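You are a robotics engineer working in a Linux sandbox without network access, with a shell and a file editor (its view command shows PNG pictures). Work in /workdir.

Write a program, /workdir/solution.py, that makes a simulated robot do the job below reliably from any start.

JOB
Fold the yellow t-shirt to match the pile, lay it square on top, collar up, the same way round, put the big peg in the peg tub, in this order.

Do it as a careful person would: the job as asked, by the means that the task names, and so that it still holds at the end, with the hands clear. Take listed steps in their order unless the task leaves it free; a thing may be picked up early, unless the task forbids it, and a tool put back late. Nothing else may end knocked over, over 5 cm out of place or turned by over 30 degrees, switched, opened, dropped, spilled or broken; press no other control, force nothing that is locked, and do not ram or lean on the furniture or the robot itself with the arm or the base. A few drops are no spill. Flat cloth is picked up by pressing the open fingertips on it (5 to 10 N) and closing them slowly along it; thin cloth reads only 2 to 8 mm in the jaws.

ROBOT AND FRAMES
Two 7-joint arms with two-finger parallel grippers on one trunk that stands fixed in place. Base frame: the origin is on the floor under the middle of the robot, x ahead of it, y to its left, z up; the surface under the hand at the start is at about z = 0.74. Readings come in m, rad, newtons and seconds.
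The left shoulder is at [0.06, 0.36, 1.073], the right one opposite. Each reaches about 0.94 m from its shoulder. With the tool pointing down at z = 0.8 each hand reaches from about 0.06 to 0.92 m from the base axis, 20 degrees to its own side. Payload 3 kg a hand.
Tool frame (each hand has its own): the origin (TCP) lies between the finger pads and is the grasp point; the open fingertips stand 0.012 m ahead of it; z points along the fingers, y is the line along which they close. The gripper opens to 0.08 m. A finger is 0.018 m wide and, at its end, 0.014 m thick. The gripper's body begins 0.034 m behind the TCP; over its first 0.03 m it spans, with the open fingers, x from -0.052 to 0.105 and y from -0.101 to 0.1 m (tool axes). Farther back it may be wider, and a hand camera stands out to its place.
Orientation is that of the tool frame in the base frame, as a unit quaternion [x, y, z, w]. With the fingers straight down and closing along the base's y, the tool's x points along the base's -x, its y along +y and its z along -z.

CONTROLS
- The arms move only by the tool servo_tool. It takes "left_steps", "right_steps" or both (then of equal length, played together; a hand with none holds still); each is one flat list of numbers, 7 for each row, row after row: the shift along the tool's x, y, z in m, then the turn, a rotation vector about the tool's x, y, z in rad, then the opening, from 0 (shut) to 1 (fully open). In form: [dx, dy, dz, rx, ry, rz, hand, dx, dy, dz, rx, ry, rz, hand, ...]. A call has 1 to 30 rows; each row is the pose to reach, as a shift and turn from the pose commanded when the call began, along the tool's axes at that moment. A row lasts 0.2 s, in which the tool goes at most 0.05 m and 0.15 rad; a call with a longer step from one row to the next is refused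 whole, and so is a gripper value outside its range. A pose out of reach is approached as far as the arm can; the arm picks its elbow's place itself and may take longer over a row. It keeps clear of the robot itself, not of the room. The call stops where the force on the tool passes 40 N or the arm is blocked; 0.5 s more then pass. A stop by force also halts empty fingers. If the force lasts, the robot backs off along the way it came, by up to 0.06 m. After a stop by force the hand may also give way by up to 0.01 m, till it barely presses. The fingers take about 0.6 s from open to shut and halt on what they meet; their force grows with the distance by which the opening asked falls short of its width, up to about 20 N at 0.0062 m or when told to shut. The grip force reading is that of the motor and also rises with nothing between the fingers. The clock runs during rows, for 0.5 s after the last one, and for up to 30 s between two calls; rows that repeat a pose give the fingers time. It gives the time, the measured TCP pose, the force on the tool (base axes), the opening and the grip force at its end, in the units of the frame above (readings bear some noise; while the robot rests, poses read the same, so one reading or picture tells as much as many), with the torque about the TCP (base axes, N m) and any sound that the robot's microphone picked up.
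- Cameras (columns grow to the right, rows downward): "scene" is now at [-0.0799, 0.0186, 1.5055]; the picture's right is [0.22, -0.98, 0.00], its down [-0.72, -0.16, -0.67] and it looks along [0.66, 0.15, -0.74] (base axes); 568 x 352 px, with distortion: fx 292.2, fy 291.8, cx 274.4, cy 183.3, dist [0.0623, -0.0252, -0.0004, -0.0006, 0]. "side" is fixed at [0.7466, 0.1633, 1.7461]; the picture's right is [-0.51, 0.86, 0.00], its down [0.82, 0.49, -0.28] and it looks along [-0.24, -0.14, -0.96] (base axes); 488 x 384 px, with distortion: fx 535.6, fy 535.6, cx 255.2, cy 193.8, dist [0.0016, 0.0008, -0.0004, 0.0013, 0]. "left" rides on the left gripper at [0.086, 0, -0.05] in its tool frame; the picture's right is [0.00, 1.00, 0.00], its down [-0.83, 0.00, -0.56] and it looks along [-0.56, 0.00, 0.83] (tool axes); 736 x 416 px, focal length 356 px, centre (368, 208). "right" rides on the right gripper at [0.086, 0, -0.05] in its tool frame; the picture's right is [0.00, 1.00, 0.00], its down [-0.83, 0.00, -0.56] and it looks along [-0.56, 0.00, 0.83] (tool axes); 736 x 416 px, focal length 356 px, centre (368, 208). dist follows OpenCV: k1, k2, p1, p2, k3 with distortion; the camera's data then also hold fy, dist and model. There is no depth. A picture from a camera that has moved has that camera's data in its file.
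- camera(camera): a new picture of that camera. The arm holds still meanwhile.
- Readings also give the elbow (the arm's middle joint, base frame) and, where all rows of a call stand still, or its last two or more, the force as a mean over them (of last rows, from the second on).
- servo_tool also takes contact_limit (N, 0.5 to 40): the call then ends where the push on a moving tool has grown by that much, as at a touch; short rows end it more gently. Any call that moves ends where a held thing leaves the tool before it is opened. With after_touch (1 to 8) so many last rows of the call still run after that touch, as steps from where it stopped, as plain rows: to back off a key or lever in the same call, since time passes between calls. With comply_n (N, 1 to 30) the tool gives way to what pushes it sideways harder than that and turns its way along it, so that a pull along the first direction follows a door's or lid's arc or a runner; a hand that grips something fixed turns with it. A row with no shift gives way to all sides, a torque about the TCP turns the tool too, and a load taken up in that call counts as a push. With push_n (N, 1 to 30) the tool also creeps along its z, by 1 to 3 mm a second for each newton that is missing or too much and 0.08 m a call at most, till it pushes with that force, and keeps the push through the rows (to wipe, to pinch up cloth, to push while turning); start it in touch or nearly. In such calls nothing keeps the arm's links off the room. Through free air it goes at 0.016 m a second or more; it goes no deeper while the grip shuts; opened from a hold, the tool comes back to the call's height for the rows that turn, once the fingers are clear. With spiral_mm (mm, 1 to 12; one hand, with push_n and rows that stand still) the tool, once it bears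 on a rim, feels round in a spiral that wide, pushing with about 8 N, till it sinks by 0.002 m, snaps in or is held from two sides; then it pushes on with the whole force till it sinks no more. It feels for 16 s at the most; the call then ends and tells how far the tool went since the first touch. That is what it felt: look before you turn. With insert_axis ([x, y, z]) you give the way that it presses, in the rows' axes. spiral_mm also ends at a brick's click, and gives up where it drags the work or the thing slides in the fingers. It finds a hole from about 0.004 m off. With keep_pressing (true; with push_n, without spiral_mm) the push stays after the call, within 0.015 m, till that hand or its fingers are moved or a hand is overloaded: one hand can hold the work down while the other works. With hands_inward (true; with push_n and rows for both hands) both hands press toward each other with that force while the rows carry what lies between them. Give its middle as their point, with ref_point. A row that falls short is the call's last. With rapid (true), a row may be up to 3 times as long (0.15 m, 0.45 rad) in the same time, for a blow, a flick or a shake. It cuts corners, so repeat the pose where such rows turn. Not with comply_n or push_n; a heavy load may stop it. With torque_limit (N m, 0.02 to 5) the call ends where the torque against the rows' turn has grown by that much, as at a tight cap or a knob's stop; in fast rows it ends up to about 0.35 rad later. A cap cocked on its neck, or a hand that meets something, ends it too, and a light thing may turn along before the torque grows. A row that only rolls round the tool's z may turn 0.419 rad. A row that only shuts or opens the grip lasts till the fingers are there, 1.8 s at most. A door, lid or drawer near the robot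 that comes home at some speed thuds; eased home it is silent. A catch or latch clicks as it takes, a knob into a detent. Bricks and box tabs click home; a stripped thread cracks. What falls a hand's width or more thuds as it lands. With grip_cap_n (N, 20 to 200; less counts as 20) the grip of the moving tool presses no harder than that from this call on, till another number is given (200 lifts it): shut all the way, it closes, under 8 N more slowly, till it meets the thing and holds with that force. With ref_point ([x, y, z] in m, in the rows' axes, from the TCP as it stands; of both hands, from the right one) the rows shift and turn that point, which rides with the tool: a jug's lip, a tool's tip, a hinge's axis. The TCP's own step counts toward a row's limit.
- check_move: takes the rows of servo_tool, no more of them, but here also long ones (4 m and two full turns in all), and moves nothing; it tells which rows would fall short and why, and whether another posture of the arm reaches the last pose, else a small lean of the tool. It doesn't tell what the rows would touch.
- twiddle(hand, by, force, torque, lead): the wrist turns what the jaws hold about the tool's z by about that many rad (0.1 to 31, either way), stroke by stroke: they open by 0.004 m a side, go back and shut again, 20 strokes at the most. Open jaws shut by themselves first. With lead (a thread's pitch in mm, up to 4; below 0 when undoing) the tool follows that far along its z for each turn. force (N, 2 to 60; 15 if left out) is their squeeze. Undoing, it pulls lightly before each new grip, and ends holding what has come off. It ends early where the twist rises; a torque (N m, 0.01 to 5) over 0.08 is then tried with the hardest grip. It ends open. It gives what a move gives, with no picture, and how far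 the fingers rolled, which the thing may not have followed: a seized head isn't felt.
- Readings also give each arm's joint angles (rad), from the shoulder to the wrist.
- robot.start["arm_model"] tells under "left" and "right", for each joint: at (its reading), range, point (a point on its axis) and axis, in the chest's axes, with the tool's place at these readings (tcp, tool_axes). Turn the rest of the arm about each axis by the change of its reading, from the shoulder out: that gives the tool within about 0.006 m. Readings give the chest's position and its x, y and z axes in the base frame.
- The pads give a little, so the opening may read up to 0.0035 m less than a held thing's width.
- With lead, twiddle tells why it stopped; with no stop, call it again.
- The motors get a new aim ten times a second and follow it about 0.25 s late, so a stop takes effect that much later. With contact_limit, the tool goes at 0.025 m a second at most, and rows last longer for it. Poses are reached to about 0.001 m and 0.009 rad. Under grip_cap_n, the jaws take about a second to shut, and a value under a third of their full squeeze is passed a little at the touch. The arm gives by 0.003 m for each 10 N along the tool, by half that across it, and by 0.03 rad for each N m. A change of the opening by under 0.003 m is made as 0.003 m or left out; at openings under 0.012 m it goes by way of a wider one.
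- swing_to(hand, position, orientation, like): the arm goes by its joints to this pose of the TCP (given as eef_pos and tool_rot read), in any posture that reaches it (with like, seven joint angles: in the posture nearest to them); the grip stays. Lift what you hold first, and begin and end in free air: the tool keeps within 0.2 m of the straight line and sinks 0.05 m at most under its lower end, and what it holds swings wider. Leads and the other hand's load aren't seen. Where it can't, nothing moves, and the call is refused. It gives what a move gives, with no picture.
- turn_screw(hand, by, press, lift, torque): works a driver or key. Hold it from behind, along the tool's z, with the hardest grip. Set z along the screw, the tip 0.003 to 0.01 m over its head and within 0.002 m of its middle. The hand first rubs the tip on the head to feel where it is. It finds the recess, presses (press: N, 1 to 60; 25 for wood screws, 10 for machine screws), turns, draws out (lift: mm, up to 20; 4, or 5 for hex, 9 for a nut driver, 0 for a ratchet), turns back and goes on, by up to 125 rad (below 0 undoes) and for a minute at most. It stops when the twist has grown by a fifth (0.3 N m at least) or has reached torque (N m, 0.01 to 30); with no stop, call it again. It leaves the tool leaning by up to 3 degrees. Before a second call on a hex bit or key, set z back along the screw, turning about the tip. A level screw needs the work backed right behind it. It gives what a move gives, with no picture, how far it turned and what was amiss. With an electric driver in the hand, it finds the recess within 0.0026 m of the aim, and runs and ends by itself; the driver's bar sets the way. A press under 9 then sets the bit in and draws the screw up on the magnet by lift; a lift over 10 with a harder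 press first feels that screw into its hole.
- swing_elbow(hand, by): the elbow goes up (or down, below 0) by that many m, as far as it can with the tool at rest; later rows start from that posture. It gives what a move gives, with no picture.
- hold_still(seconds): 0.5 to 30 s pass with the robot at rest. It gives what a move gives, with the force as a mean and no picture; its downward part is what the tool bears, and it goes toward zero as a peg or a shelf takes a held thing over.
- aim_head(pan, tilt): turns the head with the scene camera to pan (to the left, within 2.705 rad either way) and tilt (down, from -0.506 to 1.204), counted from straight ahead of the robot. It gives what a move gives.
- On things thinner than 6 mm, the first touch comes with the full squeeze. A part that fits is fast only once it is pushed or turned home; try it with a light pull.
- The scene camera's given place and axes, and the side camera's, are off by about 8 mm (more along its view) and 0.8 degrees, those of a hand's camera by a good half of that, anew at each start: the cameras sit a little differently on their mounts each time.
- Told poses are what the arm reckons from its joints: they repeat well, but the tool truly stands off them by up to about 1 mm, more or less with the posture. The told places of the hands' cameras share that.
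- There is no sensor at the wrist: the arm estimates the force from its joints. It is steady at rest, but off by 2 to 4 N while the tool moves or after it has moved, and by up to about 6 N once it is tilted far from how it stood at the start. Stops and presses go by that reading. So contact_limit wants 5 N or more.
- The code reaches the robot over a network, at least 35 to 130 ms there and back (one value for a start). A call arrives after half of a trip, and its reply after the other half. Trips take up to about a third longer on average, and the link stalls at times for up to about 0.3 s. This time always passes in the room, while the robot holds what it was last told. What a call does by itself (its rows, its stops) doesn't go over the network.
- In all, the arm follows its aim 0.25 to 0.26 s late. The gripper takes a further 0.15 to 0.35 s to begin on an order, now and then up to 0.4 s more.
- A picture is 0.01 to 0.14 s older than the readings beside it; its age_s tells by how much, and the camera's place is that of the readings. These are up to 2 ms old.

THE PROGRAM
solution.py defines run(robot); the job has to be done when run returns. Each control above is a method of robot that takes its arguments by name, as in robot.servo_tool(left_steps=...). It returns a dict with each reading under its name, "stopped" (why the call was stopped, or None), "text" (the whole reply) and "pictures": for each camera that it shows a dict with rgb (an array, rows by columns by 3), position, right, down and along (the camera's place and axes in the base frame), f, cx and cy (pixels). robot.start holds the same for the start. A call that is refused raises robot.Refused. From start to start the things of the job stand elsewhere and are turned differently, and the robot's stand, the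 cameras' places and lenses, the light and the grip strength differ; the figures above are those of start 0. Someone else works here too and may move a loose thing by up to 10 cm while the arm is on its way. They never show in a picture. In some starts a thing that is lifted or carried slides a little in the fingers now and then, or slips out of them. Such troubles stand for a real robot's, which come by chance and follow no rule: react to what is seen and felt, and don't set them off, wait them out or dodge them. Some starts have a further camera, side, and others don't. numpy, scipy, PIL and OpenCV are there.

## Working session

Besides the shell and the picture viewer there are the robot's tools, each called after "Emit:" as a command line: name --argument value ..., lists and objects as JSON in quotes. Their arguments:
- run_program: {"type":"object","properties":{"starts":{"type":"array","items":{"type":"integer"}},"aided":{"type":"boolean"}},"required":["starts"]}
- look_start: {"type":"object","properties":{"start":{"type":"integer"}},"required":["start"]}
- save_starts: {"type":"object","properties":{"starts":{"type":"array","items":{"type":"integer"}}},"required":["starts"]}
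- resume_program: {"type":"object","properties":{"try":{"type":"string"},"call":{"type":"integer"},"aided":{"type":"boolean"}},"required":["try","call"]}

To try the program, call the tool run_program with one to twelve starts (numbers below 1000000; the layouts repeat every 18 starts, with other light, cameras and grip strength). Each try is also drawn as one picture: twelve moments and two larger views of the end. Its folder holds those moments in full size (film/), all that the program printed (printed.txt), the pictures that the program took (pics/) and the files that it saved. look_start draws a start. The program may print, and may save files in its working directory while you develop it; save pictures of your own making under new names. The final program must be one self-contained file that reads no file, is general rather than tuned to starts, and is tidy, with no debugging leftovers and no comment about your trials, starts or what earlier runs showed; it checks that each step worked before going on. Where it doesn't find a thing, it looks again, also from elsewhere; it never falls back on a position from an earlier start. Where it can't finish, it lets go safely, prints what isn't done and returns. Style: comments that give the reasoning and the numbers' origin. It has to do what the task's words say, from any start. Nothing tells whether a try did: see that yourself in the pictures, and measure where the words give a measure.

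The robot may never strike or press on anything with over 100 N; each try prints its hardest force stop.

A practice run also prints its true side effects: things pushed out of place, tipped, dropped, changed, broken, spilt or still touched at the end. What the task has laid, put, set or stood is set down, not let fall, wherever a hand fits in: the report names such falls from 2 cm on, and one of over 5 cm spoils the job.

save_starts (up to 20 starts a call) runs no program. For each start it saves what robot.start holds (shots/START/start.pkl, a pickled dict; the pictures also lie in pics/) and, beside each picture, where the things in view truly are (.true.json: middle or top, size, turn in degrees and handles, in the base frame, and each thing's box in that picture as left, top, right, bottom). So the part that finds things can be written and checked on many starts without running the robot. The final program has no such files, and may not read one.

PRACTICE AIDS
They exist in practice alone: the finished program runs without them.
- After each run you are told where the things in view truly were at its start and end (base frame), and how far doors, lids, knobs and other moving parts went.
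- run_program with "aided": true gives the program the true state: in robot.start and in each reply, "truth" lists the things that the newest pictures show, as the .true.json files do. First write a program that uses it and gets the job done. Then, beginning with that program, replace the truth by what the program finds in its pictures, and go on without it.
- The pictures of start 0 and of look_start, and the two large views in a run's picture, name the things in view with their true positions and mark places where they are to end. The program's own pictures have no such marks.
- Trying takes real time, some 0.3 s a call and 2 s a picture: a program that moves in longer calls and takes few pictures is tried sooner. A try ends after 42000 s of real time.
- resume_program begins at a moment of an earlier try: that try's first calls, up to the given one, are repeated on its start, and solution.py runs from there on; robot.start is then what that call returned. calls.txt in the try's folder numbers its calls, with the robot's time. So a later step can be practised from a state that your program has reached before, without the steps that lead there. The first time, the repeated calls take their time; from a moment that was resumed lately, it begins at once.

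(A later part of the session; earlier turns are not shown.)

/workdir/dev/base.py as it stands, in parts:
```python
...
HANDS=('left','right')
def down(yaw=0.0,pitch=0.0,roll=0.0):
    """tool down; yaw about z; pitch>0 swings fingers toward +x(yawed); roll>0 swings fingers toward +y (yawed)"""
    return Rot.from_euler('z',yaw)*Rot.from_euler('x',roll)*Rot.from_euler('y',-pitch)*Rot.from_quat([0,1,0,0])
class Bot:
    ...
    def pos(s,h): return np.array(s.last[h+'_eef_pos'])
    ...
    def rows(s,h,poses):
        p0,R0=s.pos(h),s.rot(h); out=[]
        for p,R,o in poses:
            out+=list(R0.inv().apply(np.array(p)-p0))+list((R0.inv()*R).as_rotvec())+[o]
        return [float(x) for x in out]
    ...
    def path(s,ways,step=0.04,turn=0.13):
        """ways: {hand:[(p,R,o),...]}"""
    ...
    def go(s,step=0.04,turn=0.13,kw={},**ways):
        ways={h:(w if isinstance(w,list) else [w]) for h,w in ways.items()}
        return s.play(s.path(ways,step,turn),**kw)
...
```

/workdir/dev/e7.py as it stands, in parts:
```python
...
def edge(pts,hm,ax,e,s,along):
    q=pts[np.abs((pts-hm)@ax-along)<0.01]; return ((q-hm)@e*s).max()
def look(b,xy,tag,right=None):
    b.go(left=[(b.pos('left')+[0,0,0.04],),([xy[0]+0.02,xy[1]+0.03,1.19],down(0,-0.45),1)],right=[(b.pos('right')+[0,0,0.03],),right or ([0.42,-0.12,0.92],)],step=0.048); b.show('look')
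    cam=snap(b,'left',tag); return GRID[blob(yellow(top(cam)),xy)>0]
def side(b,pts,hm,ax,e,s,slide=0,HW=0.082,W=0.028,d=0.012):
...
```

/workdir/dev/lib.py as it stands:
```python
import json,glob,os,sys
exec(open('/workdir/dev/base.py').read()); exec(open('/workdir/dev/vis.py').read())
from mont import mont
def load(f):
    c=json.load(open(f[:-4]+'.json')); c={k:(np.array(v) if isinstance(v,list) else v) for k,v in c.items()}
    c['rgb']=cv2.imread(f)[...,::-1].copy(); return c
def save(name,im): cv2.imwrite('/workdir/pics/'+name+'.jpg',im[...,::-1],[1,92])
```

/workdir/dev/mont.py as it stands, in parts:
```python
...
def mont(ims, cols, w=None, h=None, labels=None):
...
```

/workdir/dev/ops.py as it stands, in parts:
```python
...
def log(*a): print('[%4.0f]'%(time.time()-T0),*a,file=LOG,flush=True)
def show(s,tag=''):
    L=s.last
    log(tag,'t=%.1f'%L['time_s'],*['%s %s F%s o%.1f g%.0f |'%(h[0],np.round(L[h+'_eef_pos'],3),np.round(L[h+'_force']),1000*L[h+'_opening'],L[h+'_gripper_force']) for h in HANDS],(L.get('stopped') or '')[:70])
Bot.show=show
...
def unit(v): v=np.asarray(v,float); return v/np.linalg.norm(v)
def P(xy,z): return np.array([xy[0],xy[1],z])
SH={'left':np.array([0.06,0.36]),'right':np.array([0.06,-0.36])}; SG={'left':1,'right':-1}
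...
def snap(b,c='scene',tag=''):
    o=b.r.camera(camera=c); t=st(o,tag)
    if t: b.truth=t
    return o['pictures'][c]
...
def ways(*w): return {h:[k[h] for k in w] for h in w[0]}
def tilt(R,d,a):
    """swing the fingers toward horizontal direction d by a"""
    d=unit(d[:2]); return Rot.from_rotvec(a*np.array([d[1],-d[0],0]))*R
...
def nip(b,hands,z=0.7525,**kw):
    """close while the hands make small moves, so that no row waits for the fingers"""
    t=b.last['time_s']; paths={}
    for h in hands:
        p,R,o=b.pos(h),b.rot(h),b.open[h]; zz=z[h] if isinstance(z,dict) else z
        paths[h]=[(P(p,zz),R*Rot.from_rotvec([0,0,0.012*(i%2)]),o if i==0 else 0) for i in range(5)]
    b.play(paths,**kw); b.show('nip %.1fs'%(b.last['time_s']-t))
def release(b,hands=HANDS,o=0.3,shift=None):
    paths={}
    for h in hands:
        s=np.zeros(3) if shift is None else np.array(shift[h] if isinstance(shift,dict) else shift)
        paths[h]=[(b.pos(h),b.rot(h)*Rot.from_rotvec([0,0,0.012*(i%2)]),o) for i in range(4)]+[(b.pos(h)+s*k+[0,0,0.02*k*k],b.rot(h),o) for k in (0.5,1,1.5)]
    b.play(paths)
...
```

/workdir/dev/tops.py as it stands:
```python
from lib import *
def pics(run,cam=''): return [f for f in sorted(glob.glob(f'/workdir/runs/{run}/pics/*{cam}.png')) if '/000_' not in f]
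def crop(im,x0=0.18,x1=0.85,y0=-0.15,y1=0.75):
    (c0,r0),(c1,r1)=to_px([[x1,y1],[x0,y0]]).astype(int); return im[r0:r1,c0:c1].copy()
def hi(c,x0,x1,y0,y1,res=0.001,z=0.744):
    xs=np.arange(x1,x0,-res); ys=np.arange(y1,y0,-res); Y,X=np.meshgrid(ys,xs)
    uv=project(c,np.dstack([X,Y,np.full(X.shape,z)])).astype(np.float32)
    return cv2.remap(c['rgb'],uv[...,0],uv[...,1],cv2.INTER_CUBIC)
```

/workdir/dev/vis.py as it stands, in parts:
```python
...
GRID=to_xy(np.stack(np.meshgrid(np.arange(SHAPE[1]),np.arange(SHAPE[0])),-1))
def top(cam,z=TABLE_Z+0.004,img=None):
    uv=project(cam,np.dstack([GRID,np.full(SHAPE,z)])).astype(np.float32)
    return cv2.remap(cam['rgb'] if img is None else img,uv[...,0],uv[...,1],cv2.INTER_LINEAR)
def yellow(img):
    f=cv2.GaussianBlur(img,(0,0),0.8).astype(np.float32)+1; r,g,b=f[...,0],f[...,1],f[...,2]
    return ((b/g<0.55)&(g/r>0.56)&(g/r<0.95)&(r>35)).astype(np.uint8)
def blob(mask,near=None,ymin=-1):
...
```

```bash
cd /workdir; python3 - <<'EOF'
s=open('dev/e7.py').read()
s=s[:s.index('def run')]
open('dev/f1.py','w').write(s+'''
def slay(b,pts,pile,pa,d=0.012,W=0.028):
    rect=cv2.minAreaRect(pts.astype(np.float32)); log('strip',rect)
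    c=pts.mean(0); ax=np.linalg.svd(pts-c,full_matrices=False)[2][0]; ax*=np.sign(ax[0]); e=np.array([-ax[1],ax[0]])
    u=(pts-c)@ax; v=(pts-c)@e; uh=np.percentile(u,99.5); near=u<u.min()+0.08
    G={}
    for h,s in (('left',1),('right',-1)):
        vv=s*((s*v[near]).max()-0.018); u0=u[np.abs(v-vv)<0.004].min(); G[h]=c+ax*(u0+d)+e*vv; log(h,G[h],vv,uh-u0)
    D=np.linalg.norm(G['left']-G['right']); L=uh-np.mean([(G[h]-c)@ax for h in HANDS]); yaw=np.arctan2(ax[1],ax[0]); log('D L',D,L)
    def ori(h,q,yaw):
        r=np.linalg.norm(q-SH[h]); R=down(yaw-SG[h]*np.pi/2)
        if r<0.31: R=tilt(R,SH[h]-q,(0.31-r)/0.2)
        return tilt(R,q-SH[h],np.clip((r-0.775)/0.19,0,0.7))
    b.go(**{h:[(P(p,0.82),ori(h,p,yaw),W/0.08),(P(p,0.762),)] for h,p in G.items()},step=0.048); b.show('at')
    nip(b,HANDS,z=0.754,grip_cap_n=20)
    m=(G['left']+G['right'])/2; px=np.array([np.cos(pa),np.sin(pa)])
    def both(q,z,yaw):
        n=np.array([-np.sin(yaw),np.cos(yaw)]); return {h:(P(q+SG[h]*n*D/2,z),ori(h,q+SG[h]*n*D/2,yaw)) for h in HANDS}
    ZT=0.785; hem=pile+px*0.085; up=ZT+L+0.005
    b.go(**ways(both(m+ax*0.08,0.90,yaw),both(m+ax*0.2,1.12,yaw),both(m+ax*0.2,up+0.04,yaw),both(hem,up+0.04,pa),both(hem,up+0.04,pa)),step=0.04); b.show('over'); snap(b); snap(b,'side') if 'side' in b.r.start['pictures'] else 0
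    a=0.195
    b.go(**ways(both(hem,up,pa),both(hem-px*a,up-a,pa)),step=0.03); b.show('half'); snap(b)
    b.go(**ways(both(pile+px*0.095,ZT+0.03,pa)),step=0.03); b.show('down'); snap(b)
    release(b,shift=P(px*0.008,0))
    b.go(left=[(b.pos('left')+[0,0,0.1],),([0.5,0.2,1.0],down(0))],right=[(b.pos('right')+[0,0,0.1],),(P(pile+[0.02,0],1.1),down(0,-0.45),1)],step=0.048); snap(b,'right','end'); snap(b)
''')
EOF
cat > dev/e8.py <<'EOF'
def run(robot):
    b=Bot(robot); cam=snap(b,'left'); pts=GRID[blob(yellow(top(cam)),[0.5,0.15])>0]
    hm=np.array([0.72,0.13]); ax=np.array([1.,0]); e=np.array([0,1.])
    l=[hm+a*ax+e*(edge(pts,hm,ax,e,1,a)-0.162) for a in (-0.03,-0.19)]; log('centre',l)
    log('half',[edge(pts,hm,ax,e,-1,a)+edge(pts,hm,ax,e,1,a)-0.162 for a in (-0.03,-0.19)])
    ax=unit(l[0]-l[1]); e=np.array([-ax[1],ax[0]]); hm=l[0]+ax*np.percentile((pts-l[0])@ax,99.5)
    side(b,pts,hm,ax,e,1)
    pts=look(b,[0.5,0.15],'left')
    slay(b,pts,np.array([0.415,-0.152]),np.radians(-1))
EOF
cat dev/base.py dev/vis.py dev/ops.py dev/f1.py dev/e8.py > solution.py
```

```text
(no output)
```

Emit:
resume_program --try "009_start10" --call 33 --aided true

```text
start 10: the program crashed; ended at 99 s after 10 calls; force stops 0; side effects: none; picture: runs/011_start10/film.png
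truly, at the start (base frame, m): yellow t-shirt middle [0.501, 0.436, 0.762], its own corners (two of the hem, then the upper outer ends) [[0.452, 0.409, 0.743], [0.504, 0.442, 0.742], [0.538, 0.377, 0.741], [0.448, 0.547, 0.742]], the middle of its top edge [0.544, 0.474, 0.742], 22% lying open; big peg middle [0.619, -0.097, 0.748], turned -74.0 degrees; peg tub top [0.63, -0.22, 0.744], turned -90.0 degrees; folded yellow t-shirt middle [0.415, -0.152, 0.771], turned -91.0 degrees; folded yellow t-shirt middle [0.413, -0.161, 0.75], turned -93.0 degrees; peg tub middle [0.63, -0.22, 0.765], turned -90.0 degrees
truly, at the end (base frame, m): yellow t-shirt middle [0.514, 0.168, 0.748], its own corners (two of the hem, then the upper outer ends) [[0.728, 0.183, 0.762], [0.729, 0.129, 0.763], [0.422, 0.167, 0.759], [0.416, 0.293, 0.759]], the middle of its top edge [0.321, 0.166, 0.742], 59% lying open; big peg middle [0.619, -0.097, 0.748], turned -74.0 degrees; peg tub top [0.63, -0.22, 0.744], turned -90.0 degrees; folded yellow t-shirt middle [0.415, -0.152, 0.771], turned -91.0 degrees; peg tub middle [0.63, -0.22, 0.765], turned -90.0 degrees; folded yellow t-shirt middle [0.413, -0.161, 0.75], turned -93.0 degrees
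Traceback (most recent call last):
  File "solution.py", line 228, in run
    slay(b,pts,np.array([0.415,-0.152]),np.radians(-1))
    ~~~~^^^^^^^^^^^^^^^^^^^^^^^^^^^^^^^^^^^^^^^^^^^^^^^
  File "solution.py", line 209, in slay
    nip(b,HANDS,z=0.754,grip_cap_n=20)
    ~~~^^^^^^^^^^^^^^^^^^^^^^^^^^^^^^^
  File "solution.py", line 155, in nip
    b.play(paths,**kw); b.show('nip %.1fs'%(b.last['time_s']-t))
    ~~~~~~^^^^^^^^^^^^
  File "solution.py", line 28, in play
    o=s.upd(s.r.servo_tool(**a,**kw))
            ~~~~~~~~~~~~~~^^^^^^^^^^
Refused: row 1 steps farther than a row can; nothing moved
```

```bash
cd /workdir/dev; cat ../runs/011_start10/log.txt; python3 -c "
from tops import *
fs=pics('011_start10')
ims=[load(f)['rgb'] for f in fs]
save('a',mont(ims,3,600,360,[os.path.basename(f) for f in fs]))
"
```

```text
[   2]    T  [[0.735, 0.294, 0.742], [0.725, 0.115, 0.765], [0.419, 0.158, 0.759], [0.426, 0.389, 0.741]] [0.318, 0.157, 0.742] 0.75 0.778 
[   2] centre [array([0.69 , 0.124]), array([0.53 , 0.134])]
[   2] half [np.float64(0.07799999999999999), np.float64(0.086)]
[   2] left edge 0.16393013601581446 [0.72222037 0.27421281]
[   2] right edge 0.2468932566022045 [0.41500501 0.37653877]
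[  10] at t=90.3 l [0.722 0.273 0.759] F[0. 1. 2.] o28.1 g0 | r [0.416 0.375 0.76 ] F[ 1. -0.  1.] o27.0 g0 | 
[  22] nip 1.8s t=92.1 l [0.722 0.272 0.755] F[0. 1. 5.] o2.9 g25 | r [0.417 0.375 0.756] F[-0. -2.  8.] o3.2 g25 | 
[  42] folded t=94.9 l [0.718 0.215 0.803] F[-1.  0. -1.] o2.9 g25 | r [0.408 0.271 0.866] F[-0. -2. -0.] o3.2 g25 | 
[  43]    T  [[0.737, 0.22, 0.78], [0.729, 0.129, 0.763], [0.422, 0.167, 0.759], [0.416, 0.272, 0.848]] [0.321, 0.166, 0.742] 0.56 0.862 
[  53] look t=97.7 l [0.716 0.206 0.862] F[-1.  1.  0.] o23.8 g0 | r [0.408 0.266 0.892] F[-1. -1.  0.] o24.3 g0 | 
[  53]    T left [[0.728, 0.183, 0.762], [0.729, 0.129, 0.763], [0.422, 0.167, 0.759], [0.416, 0.293, 0.759]] [0.321, 0.166, 0.742] 0.59 0.791 
[  53] strip ((0.6869640946388245, 0.1474512219429016), (0.18820668756961823, 0.1084117740392685), 89.19308471679688)
[  53] left [0.649163   0.06591026] 0.03529156776666803 0.18492454859179697
[  53] right [0.72204853 0.06588362] -0.03756179793406374 0.18275922919198956
[  53] D L 0.07288553698799063 0.17184188889189325
[  54] at t=99.2 l [0.712 0.195 0.86 ] F[-1.  1.  2.] o75.7 g0 | r [0.423 0.256 0.888] F[-0. -1.  0.] o24.3 g0 | 
```

View /workdir/pics/a.jpg

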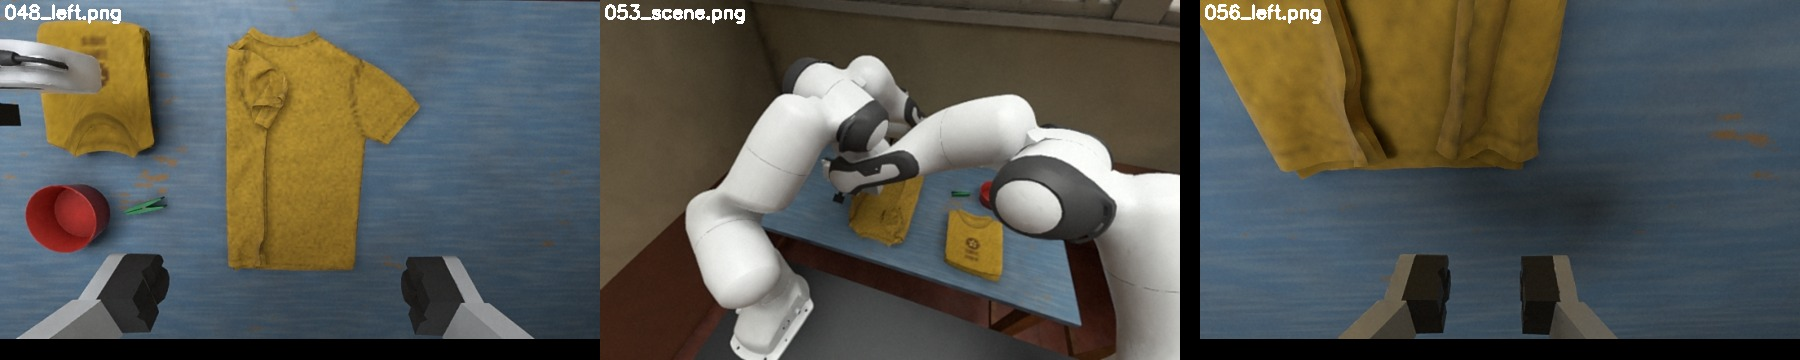

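```bash
cd /workdir; tail -11 runs/011_start10/calls.txt | cut -c1-200; python3 -c "
import pickle,numpy as np
s=pickle.load(open('shots/10/start.pkl','rb'))
print(s.keys()); 
for h in ('left','right'):
  m=s['arm_model'][h]; print(m if h=='left' else '')
"
cat > dev/e8.py <<'EOF'
def chk(b,tag,**w):
    paths=b.path({h:v for h,v in w.items()},step=0.2,turn=0.5)
    o=b.r.check_move(**{h+'_steps':b.rows(h,p) for h,p in paths.items()})
    log(tag,o['text'][:420].replace('\n',' | ')); return o
def run(robot):
    b=Bot(robot); log(robot.start['text'])
    log({k:v for k,v in robot.start.items() if 'joint' in k or 'elbow' in k})
    for tl,tx,ty,k in [(0,0,0,1),(0,0,0,0.6),(0,0.3,0,1),(0,0,0.4,1),(0,0.3,0.4,1),(-0.3,0.3,0,1),(0,0.5,0,1)]:
        w={'left':[],'right':[]}
        for t in np.linspace(0.3,np.pi,8):
            w['left'].append((P([0.72,0.21+0.055*np.cos(t)],0.755+0.055*np.sin(t)),tilt(down(0),[1,0],tl)))
            w['right'].append((P([0.415,0.23+0.135*np.cos(t)],0.755+0.135*k*np.sin(t)),tilt(tilt(down(0),[1,0],max(tx,0.25 if t<0.5 else 0)),[0,1],ty*np.sin(t))))
        o=chk(b,(tl,tx,ty,k),**w)
    log({k:v for k,v in o.items() if k!='text'})
EOF
cat dev/base.py dev/vis.py dev/ops.py dev/f1.py dev/e8.py > solution.py
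```

```text
32 82.5 s servo_tool
33 85.8 s servo_tool
34 85.9 s camera
35 90.3 s servo_tool
36 92.1 s servo_tool
37 94.9 s servo_tool
38 94.9 s camera
39 96.9 s servo_tool
40 97.7 s servo_tool
41 97.7 s camera
42 99.2 s servo_tool
dict_keys(['stopped', 'text', 'time_s', 'left_eef_pos', 'left_tool_rot', 'left_force', 'left_ft_torque', 'left_opening', 'left_gripper_force', 'left_joint angles', 'left_elbow', 'right_eef_pos', 'right_tool_rot', 'right_force', 'right_ft_torque', 'right_opening', 'right_gripper_force', 'right_joint angles', 'right_elbow', 'chest position', 'chest axes', 'head pan, tilt', 'pictures', 'arm_model'])
{'at': [-0.01396, -0.41207, 0.07016, 2.71085, 0.03787, 0.8423, 0.02583], 'range': [[-2.86234, 2.86234], [-1.72788, 1.72788], [-2.86234, 2.86234], [0.10472, 3.03687], [-2.86234, 2.86234], [-0.57596, 3.12414], [-3.64774, 2.07694]], 'point': [[0.06, 0.36, 0.0], [0.06, 0.36, 0.0], [-0.0666, 0.3582, 0.2895], [0.0089, 0.3535, 0.3225], [0.3501, 0.3417, 0.1284], [0.3501, 0.3417, 0.1284], [0.4381, 0.3395, 0.0214]], 'axis': [[0.0, 0.0, -1.0], [-0.0139, 0.9999, 0.0], [0.4005, 0.0056, -0.9163], [0.0504, 0.9983, 0.0281], [-0.746, 0.0189, 0.6657], [0.0252, 0.9997, -0.0001], [-0.0001, 0.0001, 1.0]], 'slides': [False, False, False, False, False, False, False], 'tcp': [0.4381, 0.3395, -0.0786], 'tool_axes': [[-1.0, -0.0005, -0.0001], [-0.0005, 1.0, -0.0001], [0.0001, -0.0001, -1.0]]}
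```

Emit:
resume_program --try "011_start10" --call 36 --aided true

```text
start 10: the program ran to its end; ended at 93 s after 7 calls; force stops 0; side effects: school tee is still touched; picture: runs/012_start10/film.png
truly, at the start (base frame, m): yellow t-shirt middle [0.501, 0.436, 0.762], its own corners (two of the hem, then the upper outer ends) [[0.452, 0.409, 0.743], [0.504, 0.442, 0.742], [0.538, 0.377, 0.741], [0.448, 0.547, 0.742]], the middle of its top edge [0.544, 0.474, 0.742], 22% lying open; big peg middle [0.619, -0.097, 0.748], turned -74.0 degrees; peg tub top [0.63, -0.22, 0.744], turned -90.0 degrees; folded yellow t-shirt middle [0.415, -0.152, 0.771], turned -91.0 degrees; folded yellow t-shirt middle [0.413, -0.161, 0.75], turned -93.0 degrees; peg tub middle [0.63, -0.22, 0.765], turned -90.0 degrees
truly, at the end (base frame, m): yellow t-shirt middle [0.515, 0.181, 0.745], its own corners (two of the hem, then the upper outer ends) [[0.74, 0.28, 0.741], [0.729, 0.129, 0.763], [0.422, 0.167, 0.759], [0.429, 0.375, 0.742]], the middle of its top edge [0.321, 0.166, 0.742], 74% lying open; big peg middle [0.619, -0.097, 0.748], turned -74.0 degrees; peg tub top [0.63, -0.22, 0.744], turned -90.0 degrees
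```

```bash
cd /workdir; cat runs/012_start10/log.txt
```

```text
[  20] time_s: 92.1
left_eef_pos: [0.7223, 0.2718, 0.7551]
left_tool_rot: [0.029, 1.0, -0.004, 0.002]
left_force: [0.5, 0.9, 4.9]
left_ft_torque: [-0.08, 0.05, 0.07]
left_opening: 0.0029
left_gripper_force: 24.9
left_joint angles: [-2.391, -1.026, 2.426, 1.637, 0.88, 0.822, -0.414]
left_elbow: [0.3178, 0.1931, 1.1831]
right_eef_pos: [0.4168, 0.375, 0.7565]
right_tool_rot: [0.034, 0.989, -0.001, 0.143]
right_force: [-0.2, -1.7, 8.1]
right_ft_torque: [-0.11, 0.09, 0.08]
right_opening: 0.0032
right_gripper_force: 25.0
right_joint angles: [1.189, 1.473, -0.056, 0.496, -0.243, 1.087, 1.358]
right_elbow: [0.1848, -0.0631, 1.0221]
left joints allow a turn about the tool's z of: [3.491, -0.524]
right joints allow a turn about the tool's z of: [0.698, -5.061]
chest position: [-0.0, -0.0001, 1.073]
chest axes: [[1.0, 0.0, 0.0001], [0.0, 1.0, 0.0002], [-0.0001, -0.0002, 1.0]]
head pan, tilt: [0.302, 0.85]
[  20] {'left_joint angles': [-2.391, -1.026, 2.426, 1.637, 0.88, 0.822, -0.414], 'left_elbow': [0.3178, 0.1931, 1.1831], 'right_joint angles': [1.189, 1.473, -0.056, 0.496, -0.243, 1.087, 1.358], 'right_elbow': [0.1848, -0.0631, 1.0221], "left joints allow a turn about the tool's z of": [3.491, -0.524], "right joints allow a turn about the tool's z of": [0.698, -5.061]}
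[  21] (0, 0, 0, 1) right hand would fall short: row 4 (row 4: the arm would meet the other arm; short by 0.054 m and 0.0 rad; another posture of the arm reaches the last pose)
[  21] (0, 0, 0, 0.6) every row is in reach
[  22] (0, 0.3, 0, 1) right hand would fall short: row 5 (row 5: the arm would meet the other arm; short by 0.01 m and 0.0 rad; another posture of the arm reaches the last pose)
[  22] (0, 0, 0.4, 1) every row is in reach
[  23] (0, 0.3, 0.4, 1) every row is in reach
[  23] (-0.3, 0.3, 0, 1) right hand would fall short: row 3, 4 (row 3: the arm would meet the other arm; short by 0.026 m and 0.0 rad; another posture of the arm reaches the last pose)
[  24] (0, 0.5, 0, 1) every row is in reach
[  24] {'stopped': None, 'every row is in reach': '', 'truth': [{'name': 'yellow t-shirt', 'centre': [0.515, 0.181, 0.745], 'corners': [[0.74, 0.28, 0.741], [0.399, 0.377, 0.747], [0.333, 0.076, 0.743], [0.734, 0.064, 0.751]], 'top_z': 0.778, 'own_corners': [[0.74, 0.28, 0.741], [0.729, 0.129, 0.763], [0.422, 0.167, 0.759], [0.429, 0.375, 0.742]], 'lies_open': 0.74, 'neck': [0.321, 0.166, 0.742]}, {'name': 'big peg', 'centre': [0.619, -0.097, 0.748], 'size': [0.072, 0.02, 0.016], 'yaw': -74.0, 'tilt': 0, 'foot_top_z': [0.74, 0.756]}, {'name': 'peg tub', 'top': [0.63, -0.22, 0.744], 'size': [0.075, 0.075], 'yaw': -90.0}], 'pictures': {}}
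```

```bash
cd /workdir; python3 - <<'EOF'
s=open('dev/ops.py').read()
s=s.replace("""(L.get('stopped') or '')[:70])""","""(L.get('stopped') or '')[:70],[l for l in L['text'].split('\\n') if 'short' in l] or '',*[np.round(L[h+'_joint angles'],1)[[0,1,2,4]] for h in HANDS])""")
open('dev/ops.py','w').write(s)
EOF
cat > dev/e8.py <<'EOF'
def run(robot):
    b=Bot(robot)
    w={'left':[],'right':[]}; e=np.array([0.06,1.0])
    for t in np.linspace(0.3,np.pi,9):
        k=min(1,t/1.0)*(1-0.0*abs(np.sin(2*t))); 
        rl=0.070-0.018*k; rr=0.153-0.018*k
        w['left'].append((P(np.array([0.722,0.272])+e*(-0.070+rl*np.cos(t)),0.754+0.9*rl*np.sin(t)+0.008*t/np.pi),down(-0.06)))
        w['right'].append((P(np.array([0.417,0.375])+e*(-0.153+rr*np.cos(t)),0.754+0.5*rr*np.sin(t)+0.008*t/np.pi),tilt(tilt(down(-0.06),[1,0],0.28*(1-t/np.pi)),[0,1],0.35*np.sin(t))))
    b.go(**w,step=0.03); b.show('folded'); snap(b)
    release(b,shift=P(-e*0.008,0))
    b.go(right=[([0.40,-0.12,0.92],)])
    pts=look(b,[0.5,0.15],'left')
    slay(b,pts,np.array([0.415,-0.152]),np.radians(-1))
EOF
cat dev/base.py dev/vis.py dev/ops.py dev/f1.py dev/e8.py > solution.py
```

```text
(no output)
```

Emit:
resume_program --try "011_start10" --call 36 --aided true

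```text
start 10: the program ran to its end; ended at 130 s after 18 calls; force stops 0; side effects: none; picture: runs/013_start10/film.png
truly, at the start (base frame, m): yellow t-shirt middle [0.501, 0.436, 0.762], its own corners (two of the hem, then the upper outer ends) [[0.452, 0.409, 0.743], [0.504, 0.442, 0.742], [0.538, 0.377, 0.741], [0.448, 0.547, 0.742]], the middle of its top edge [0.544, 0.474, 0.742], 22% lying open; big peg middle [0.619, -0.097, 0.748], turned -74.0 degrees; peg tub top [0.63, -0.22, 0.744], turned -90.0 degrees; folded yellow t-shirt middle [0.415, -0.152, 0.771], turned -91.0 degrees; folded yellow t-shirt middle [0.413, -0.161, 0.75], turned -93.0 degrees; peg tub middle [0.63, -0.22, 0.765], turned -90.0 degrees
truly, at the end (base frame, m): yellow t-shirt middle [0.445, -0.209, 0.801], its own corners (two of the hem, then the upper outer ends) [[0.517, -0.122, 0.789], [0.544, -0.254, 0.753], [0.409, -0.25, 0.801], [0.478, -0.139, 0.789]], the middle of its top edge [0.433, -0.193, 0.849], 19% lying open; big peg middle [0.619, -0.097, 0.748], turned -74.0 degrees; peg tub top [0.63, -0.22, 0.744], turned -90.0 degrees; folded yellow t-shirt middle [0.415, -0.152, 0.771], turned -91.0 degrees; folded yellow t-shirt middle [0.413, -0.161, 0.75], turned -93.0 degrees; peg tub middle [0.63, -0.22, 0.765], turned -90.0 degrees
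```

```bash
cd /workdir/dev; cat ../runs/013_start10/log.txt; python3 -c "
from tops import *
fs=pics('013_start10')
ims=[load(f)['rgb'] for f in fs]
save('a',mont(ims,3,600,360,[os.path.basename(f) for f in fs]))
"
```

```text
[  56] folded t=96.5 l [0.714 0.15  0.76 ] F[-1.  0. -0.] o2.9 g25 | r [0.4   0.088 0.761] F[-1. -1.  6.] o3.2 g25 |   [-2.3 -1.   2.5  0.8] [ 0.6  0.6  0.3 -0.4]
[  58]    T  [[0.732, 0.16, 0.746], [0.728, 0.131, 0.757], [0.421, 0.122, 0.755], [0.409, 0.088, 0.745]] [0.32, 0.16, 0.742] 0.44 0.769 
[  95] look t=104.5 l [0.521 0.18  1.192] F[-2.  1. -1.] o79.8 g0 | r [ 0.42 -0.12  0.92] F[-0. -2.  1.] o24.2 g0 |   [-1.8 -0.2  2.1  0.2] [ 0.2 -0.1  0.4  0.1]
[  96]    T left [[0.733, 0.168, 0.757], [0.731, 0.131, 0.758], [0.422, 0.128, 0.759], [0.409, 0.078, 0.768]] [0.319, 0.161, 0.742] 0.45 0.777 
[  96] strip ((0.5235567092895508, 0.12843777239322662), (0.15941819548606873, 0.43820488452911377), 87.3458023071289)
[  96] left [0.32191105 0.19912194] 0.060776325437762777 0.43058244192049405
[  96] right [0.33791832 0.07534075] -0.06240548740061948 0.4104763443383003
[  96] D L 0.12481191519296118 0.4085293931293972
[ 100] at t=109.2 l [0.32  0.201 0.763] F[-1.  1.  0.] o27.8 g0 | r [0.339 0.076 0.763] F[ 2. -3.  2.] o27.2 g0 |   [-0.2  0.3  0.4 -1.2] [ 0.5  0.6  0.4 -0.6]
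[ 113] nip 1.6s t=110.8 l [0.321 0.2   0.756] F[ 2.  2. 10.] o0.0 g2 | r [0.339 0.076 0.756] F[ 1. -1. 10.] o2.1 g26 |   [-0.1  0.4  0.4 -1.3] [ 0.5  0.6  0.4 -0.6]
[ 153] over t=117.0 l [ 0.504 -0.092  1.234] F[-1.  0.  1.] o0.0 g1 | r [ 0.5   -0.215  1.236] F[-2. -2. -1.] o2.0 g25 |   [-0.1  0.6  1.4 -0.6] [-0.1 -0.3  0.4  0.1]
[ 153]    T  [[0.519, -0.122, 0.786], [0.506, -0.229, 0.808], [0.54, -0.215, 1.065], [0.498, -0.146, 0.897]] [0.488, -0.171, 1.157] 0.09 1.229 
[ 173] half t=120.5 l [ 0.305 -0.089  1.004] F[ 1. -0.  1.] o0.0 g1 | r [ 0.304 -0.213  1.003] F[-2. -1.  0.] o2.0 g25 |   [-0.4  0.9  1.7 -0.9] [ 0.1 -0.8  0.5  0.3]
[ 174]    T  [[0.515, -0.123, 0.791], [0.533, -0.247, 0.751], [0.375, -0.245, 0.85], [0.459, -0.141, 0.792]] [0.305, -0.184, 0.92] 0.22 0.996 
[ 197] down t=123.2 l [ 0.51  -0.092  0.814] F[-2.  0.  1.] o0.0 g1 | r [ 0.508 -0.216  0.815] F[-1. -1.  3.] o2.0 g25 |   [-0.2  1.2  1.2 -1.2] [-0.2  0.3  0.4 -0.4]
[ 198]    T  [[0.517, -0.122, 0.789], [0.545, -0.255, 0.752], [0.416, -0.25, 0.802], [0.48, -0.139, 0.789]] [0.454, -0.198, 0.844] 0.18 0.862 
[ 233]    T end [[0.517, -0.122, 0.789], [0.544, -0.254, 0.753], [0.409, -0.25, 0.801], [0.478, -0.139, 0.789]] [0.433, -0.193, 0.849] 0.19 0.856 
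[ 233]    T  [[0.517, -0.122, 0.789], [0.544, -0.254, 0.753], [0.409, -0.25, 0.801], [0.478, -0.139, 0.789]] [0.433, -0.193, 0.849] 0.19 0.856 
```

View /workdir/pics/a.jpg

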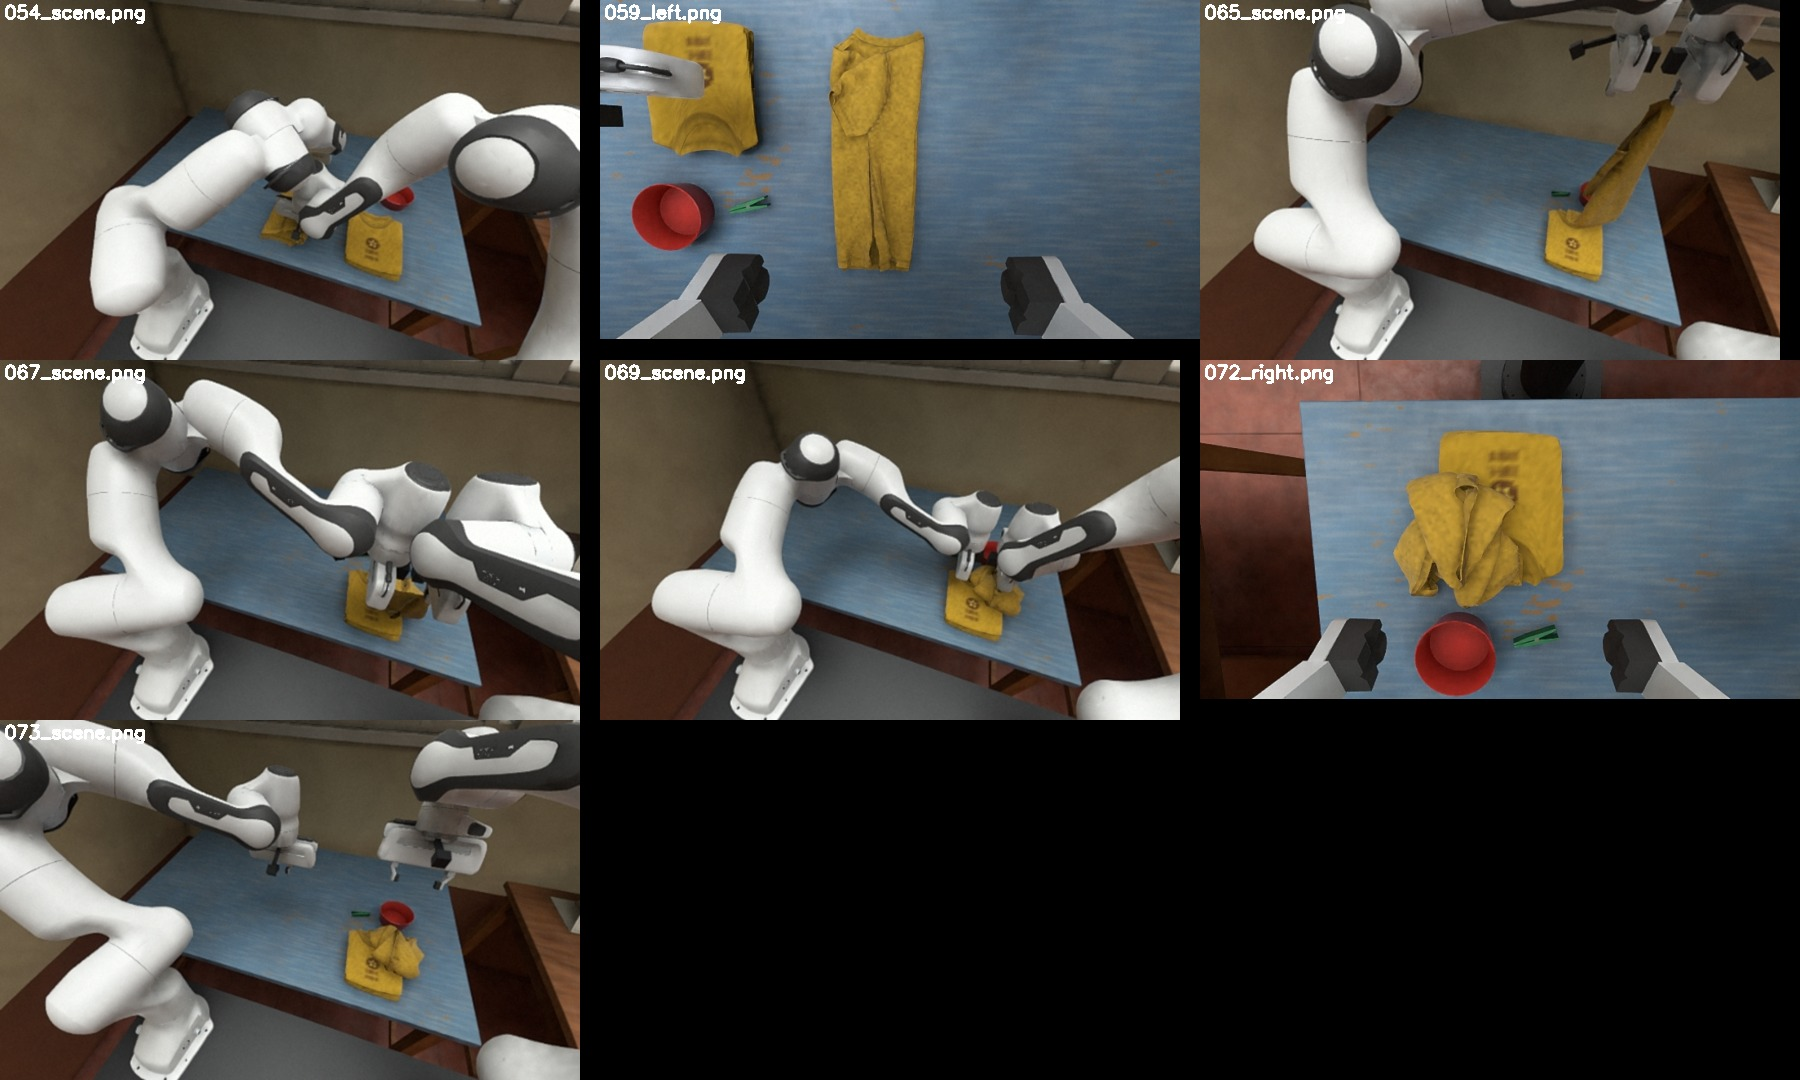

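```bash
cd /workdir; sed -n 36,46p runs/013_start10/calls.txt; cat > dev/e8.py <<'EOF'
def run(robot):
    b=Bot(robot); cam=snap(b,'left'); pts=GRID[blob(yellow(top(cam)),[0.5,0.15])>0]
    slay(b,pts,np.array([0.415,-0.152]),np.radians(-1),d=0.022,W=0.03)
EOF
sed -i "s/    nip(b,HANDS,z=0.754,grip_cap_n=20)/    snap(b,'left'); nip(b,HANDS,z=0.754,grip_cap_n=20); snap(b,'left'); snap(b,'right')/" dev/f1.py
cat dev/base.py dev/vis.py dev/ops.py dev/f1.py dev/e8.py > solution.py
```

```text
36 92.1 s servo_tool
37 96.5 s servo_tool
38 96.5 s camera
39 100.2 s servo_tool
40 102.0 s servo_tool
41 104.5 s servo_tool
42 104.6 s camera
43 109.2 s servo_tool
44 110.8 s servo_tool
45 117.0 s servo_tool
46 117.1 s camera
```

Emit:
resume_program --try "013_start10" --call 41 --aided true

```text
start 10: the program ran to its end; ended at 130 s after 16 calls; force stops 0; side effects: none; picture: runs/014_start10/film.png
truly, at the start (base frame, m): yellow t-shirt middle [0.501, 0.436, 0.762], its own corners (two of the hem, then the upper outer ends) [[0.452, 0.409, 0.743], [0.504, 0.442, 0.742], [0.538, 0.377, 0.741], [0.448, 0.547, 0.742]], the middle of its top edge [0.544, 0.474, 0.742], 22% lying open; big peg middle [0.619, -0.097, 0.748], turned -74.0 degrees; peg tub top [0.63, -0.22, 0.744], turned -90.0 degrees; folded yellow t-shirt middle [0.415, -0.152, 0.771], turned -91.0 degrees; folded yellow t-shirt middle [0.413, -0.161, 0.75], turned -93.0 degrees; peg tub middle [0.63, -0.22, 0.765], turned -90.0 degrees
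truly, at the end (base frame, m): yellow t-shirt middle [0.45, -0.159, 0.798], its own corners (two of the hem, then the upper outer ends) [[0.537, -0.129, 0.742], [0.53, -0.175, 0.78], [0.446, -0.186, 0.799], [0.401, -0.141, 0.805]], the middle of its top edge [0.533, -0.135, 0.812], 23% lying open; big peg middle [0.619, -0.097, 0.748], turned -74.0 degrees; peg tub top [0.63, -0.22, 0.744], turned -90.0 degrees; folded yellow t-shirt middle [0.415, -0.152, 0.771], turned -91.0 degrees; folded yellow t-shirt middle [0.413, -0.161, 0.75], turned -93.0 degrees; peg tub middle [0.63, -0.22, 0.765], turned -90.0 degrees
```

```bash
cd /workdir/dev; cat ../runs/014_start10/log.txt; python3 -c "
from tops import *
fs=pics('014_start10')[1:]
ims=[load(f)['rgb'] for f in fs]
save('a',mont(ims,3,600,360,[os.path.basename(f) for f in fs]))
"
```

```text
[  82]    T  [[0.733, 0.168, 0.757], [0.731, 0.131, 0.758], [0.422, 0.128, 0.759], [0.409, 0.078, 0.768]] [0.319, 0.161, 0.742] 0.45 0.777 
[  82] strip ((0.523552417755127, 0.12834525108337402), (0.1592329740524292, 0.43820488452911377), 87.3458023071289)
[  82] left [0.33190206 0.19864831] 0.06099325470603027 0.43053395161202646
[  82] right [0.3459134 0.0749946] -0.06213579958705011 0.41248418936129855
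[  82] D L 0.12444499961194158 0.3995090704866625
[  86] at t=109.2 l [0.33  0.2   0.762] F[-1.  1. -0.] o29.8 g0 | r [0.347 0.076 0.762] F[ 2. -3.  2.] o30.2 g0 |   [-0.3  0.4  0.5 -1.3] [ 0.5  0.6  0.4 -0.6]
[  87]    T  [[0.733, 0.168, 0.757], [0.731, 0.131, 0.758], [0.421, 0.128, 0.759], [0.409, 0.077, 0.767]] [0.319, 0.161, 0.742] 0.45 0.775 
[  99] nip 1.7s t=110.9 l [0.331 0.2   0.756] F[ 1.  3. 13.] o2.0 g21 | r [0.348 0.076 0.757] F[ 2. -1.  8.] o4.7 g22 |   [-0.2  0.4  0.5 -1.4] [ 0.5  0.6  0.4 -0.6]
[ 100]    T  [[0.724, 0.166, 0.757], [0.722, 0.129, 0.758], [0.411, 0.13, 0.759], [0.399, 0.074, 0.766]] [0.315, 0.156, 0.747] 0.43 0.771 
[ 101]    T  [[0.724, 0.166, 0.757], [0.722, 0.129, 0.758], [0.411, 0.13, 0.759], [0.399, 0.074, 0.766]] [0.314, 0.156, 0.746] 0.43 0.771 
[ 138] over t=117.0 l [ 0.502 -0.091  1.226] F[-1.  0.  0.] o2.0 g20 | r [ 0.498 -0.215  1.227] F[-2. -1. -1.] o4.6 g22 |   [-0.1  0.6  1.3 -0.6] [-0.1 -0.3  0.4  0.1]
[ 139]    T  [[0.551, -0.093, 0.803], [0.51, -0.166, 0.832], [0.536, -0.155, 1.13], [0.554, -0.136, 1.08]] [0.467, -0.138, 1.215] 0.1 1.231 
[ 159] half t=120.5 l [ 0.306 -0.088  0.994] F[ 1. -0.  1.] o2.0 g21 | r [ 0.304 -0.212  0.994] F[-2. -1.  0.] o4.6 g22 |   [-0.4  0.8  1.7 -0.9] [ 0.1 -0.8  0.5  0.4]
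[ 160]    T  [[0.546, -0.124, 0.745], [0.525, -0.174, 0.787], [0.364, -0.199, 0.895], [0.369, -0.139, 0.854]] [0.271, -0.135, 0.982] 0.3 0.998 
[ 182] down t=123.1 l [ 0.511 -0.092  0.815] F[-2.  0.  2.] o2.0 g21 | r [ 0.508 -0.216  0.815] F[-2. -1.  2.] o4.6 g22 |   [-0.1  1.1  1.1 -1.1] [-0.2  0.3  0.4 -0.3]
[ 183]    T  [[0.537, -0.129, 0.742], [0.53, -0.175, 0.78], [0.449, -0.187, 0.8], [0.404, -0.14, 0.806]] [0.495, -0.141, 0.82] 0.22 0.829 
[ 214]    T end [[0.537, -0.129, 0.742], [0.53, -0.175, 0.78], [0.446, -0.186, 0.799], [0.401, -0.141, 0.805]] [0.533, -0.135, 0.812] 0.23 0.85 
[ 214]    T  [[0.537, -0.129, 0.742], [0.53, -0.175, 0.78], [0.446, -0.186, 0.799], [0.401, -0.141, 0.805]] [0.533, -0.135, 0.812] 0.23 0.85 
```

View /workdir/pics/a.jpg

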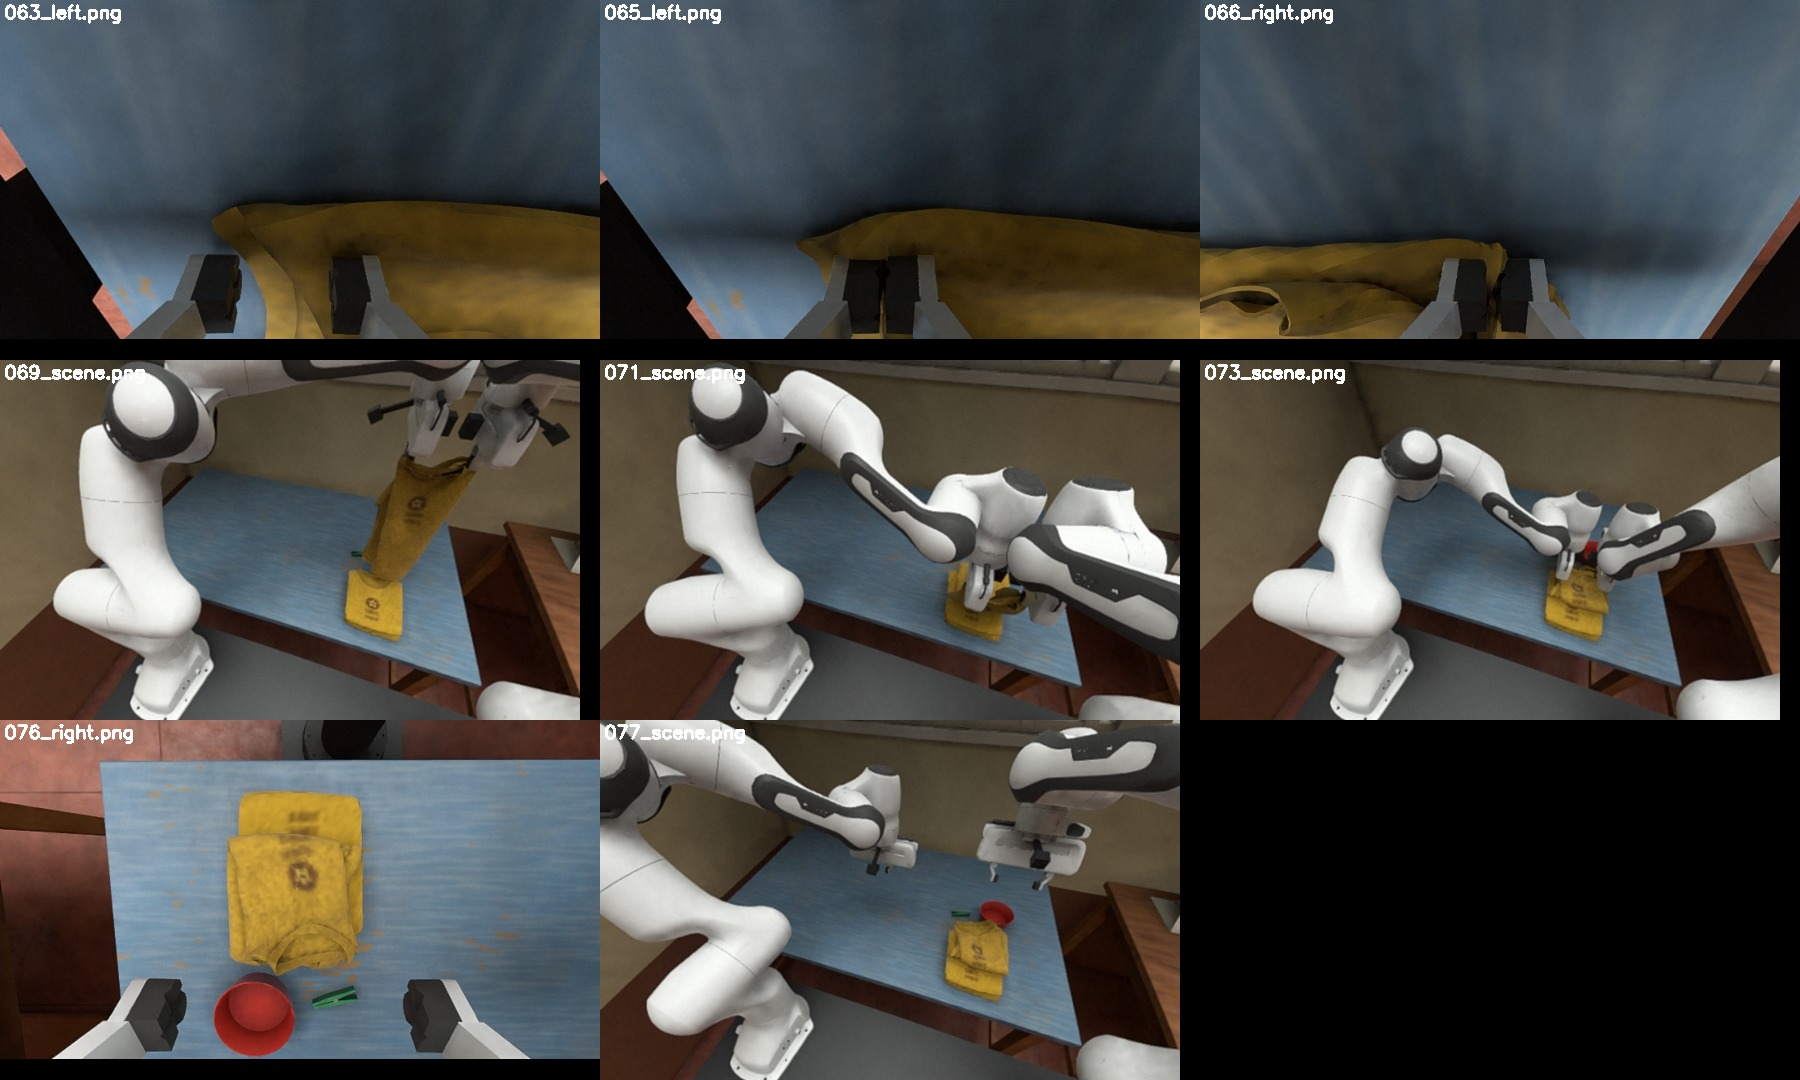

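```bash
cd /workdir/dev; python3 -c "
from tops import *
fs=[pics('009_start10','left')[0],pics('009_start10','left')[1],pics('013_start10','left')[0]]
ims=[hi(load(f),0.27,0.78,-0.02,0.48,res=0.0008) for f in fs]
for im in ims:
  for y in np.arange(0,0.5,0.05): 
    c=int((0.48-y)/0.0008); cv2.line(im,(c,0),(c,12),(255,255,255)); cv2.putText(im,'%.2f'%y,(c-15,26),0,0.4,(255,255,255))
  for x in np.arange(0.3,0.78,0.05): 
    r=int((0.78-x)/0.0008); cv2.line(im,(0,r),(10,r),(255,255,255)); cv2.putText(im,'%.2f'%x,(12,r+4),0,0.4,(255,255,255))
T=[[[0.718, 0.397], [0.725, 0.081], [0.415, 0.034], [0.419, 0.4], [0.306, 0.242]],[[0.735, 0.294], [0.725, 0.115], [0.419, 0.158], [0.426, 0.389],[0.318, 0.157]],[[0.733, 0.168], [0.731, 0.131], [0.422, 0.128], [0.409, 0.078], [0.319, 0.161]]]
for im,t in zip(ims,T):
  for x,y in t: cv2.circle(im,(int((0.48-y)/0.0008),int((0.78-x)/0.0008)),3,(255,0,0),-1)
save('a',mont(ims,3))
"
```

```text
(no output)
```

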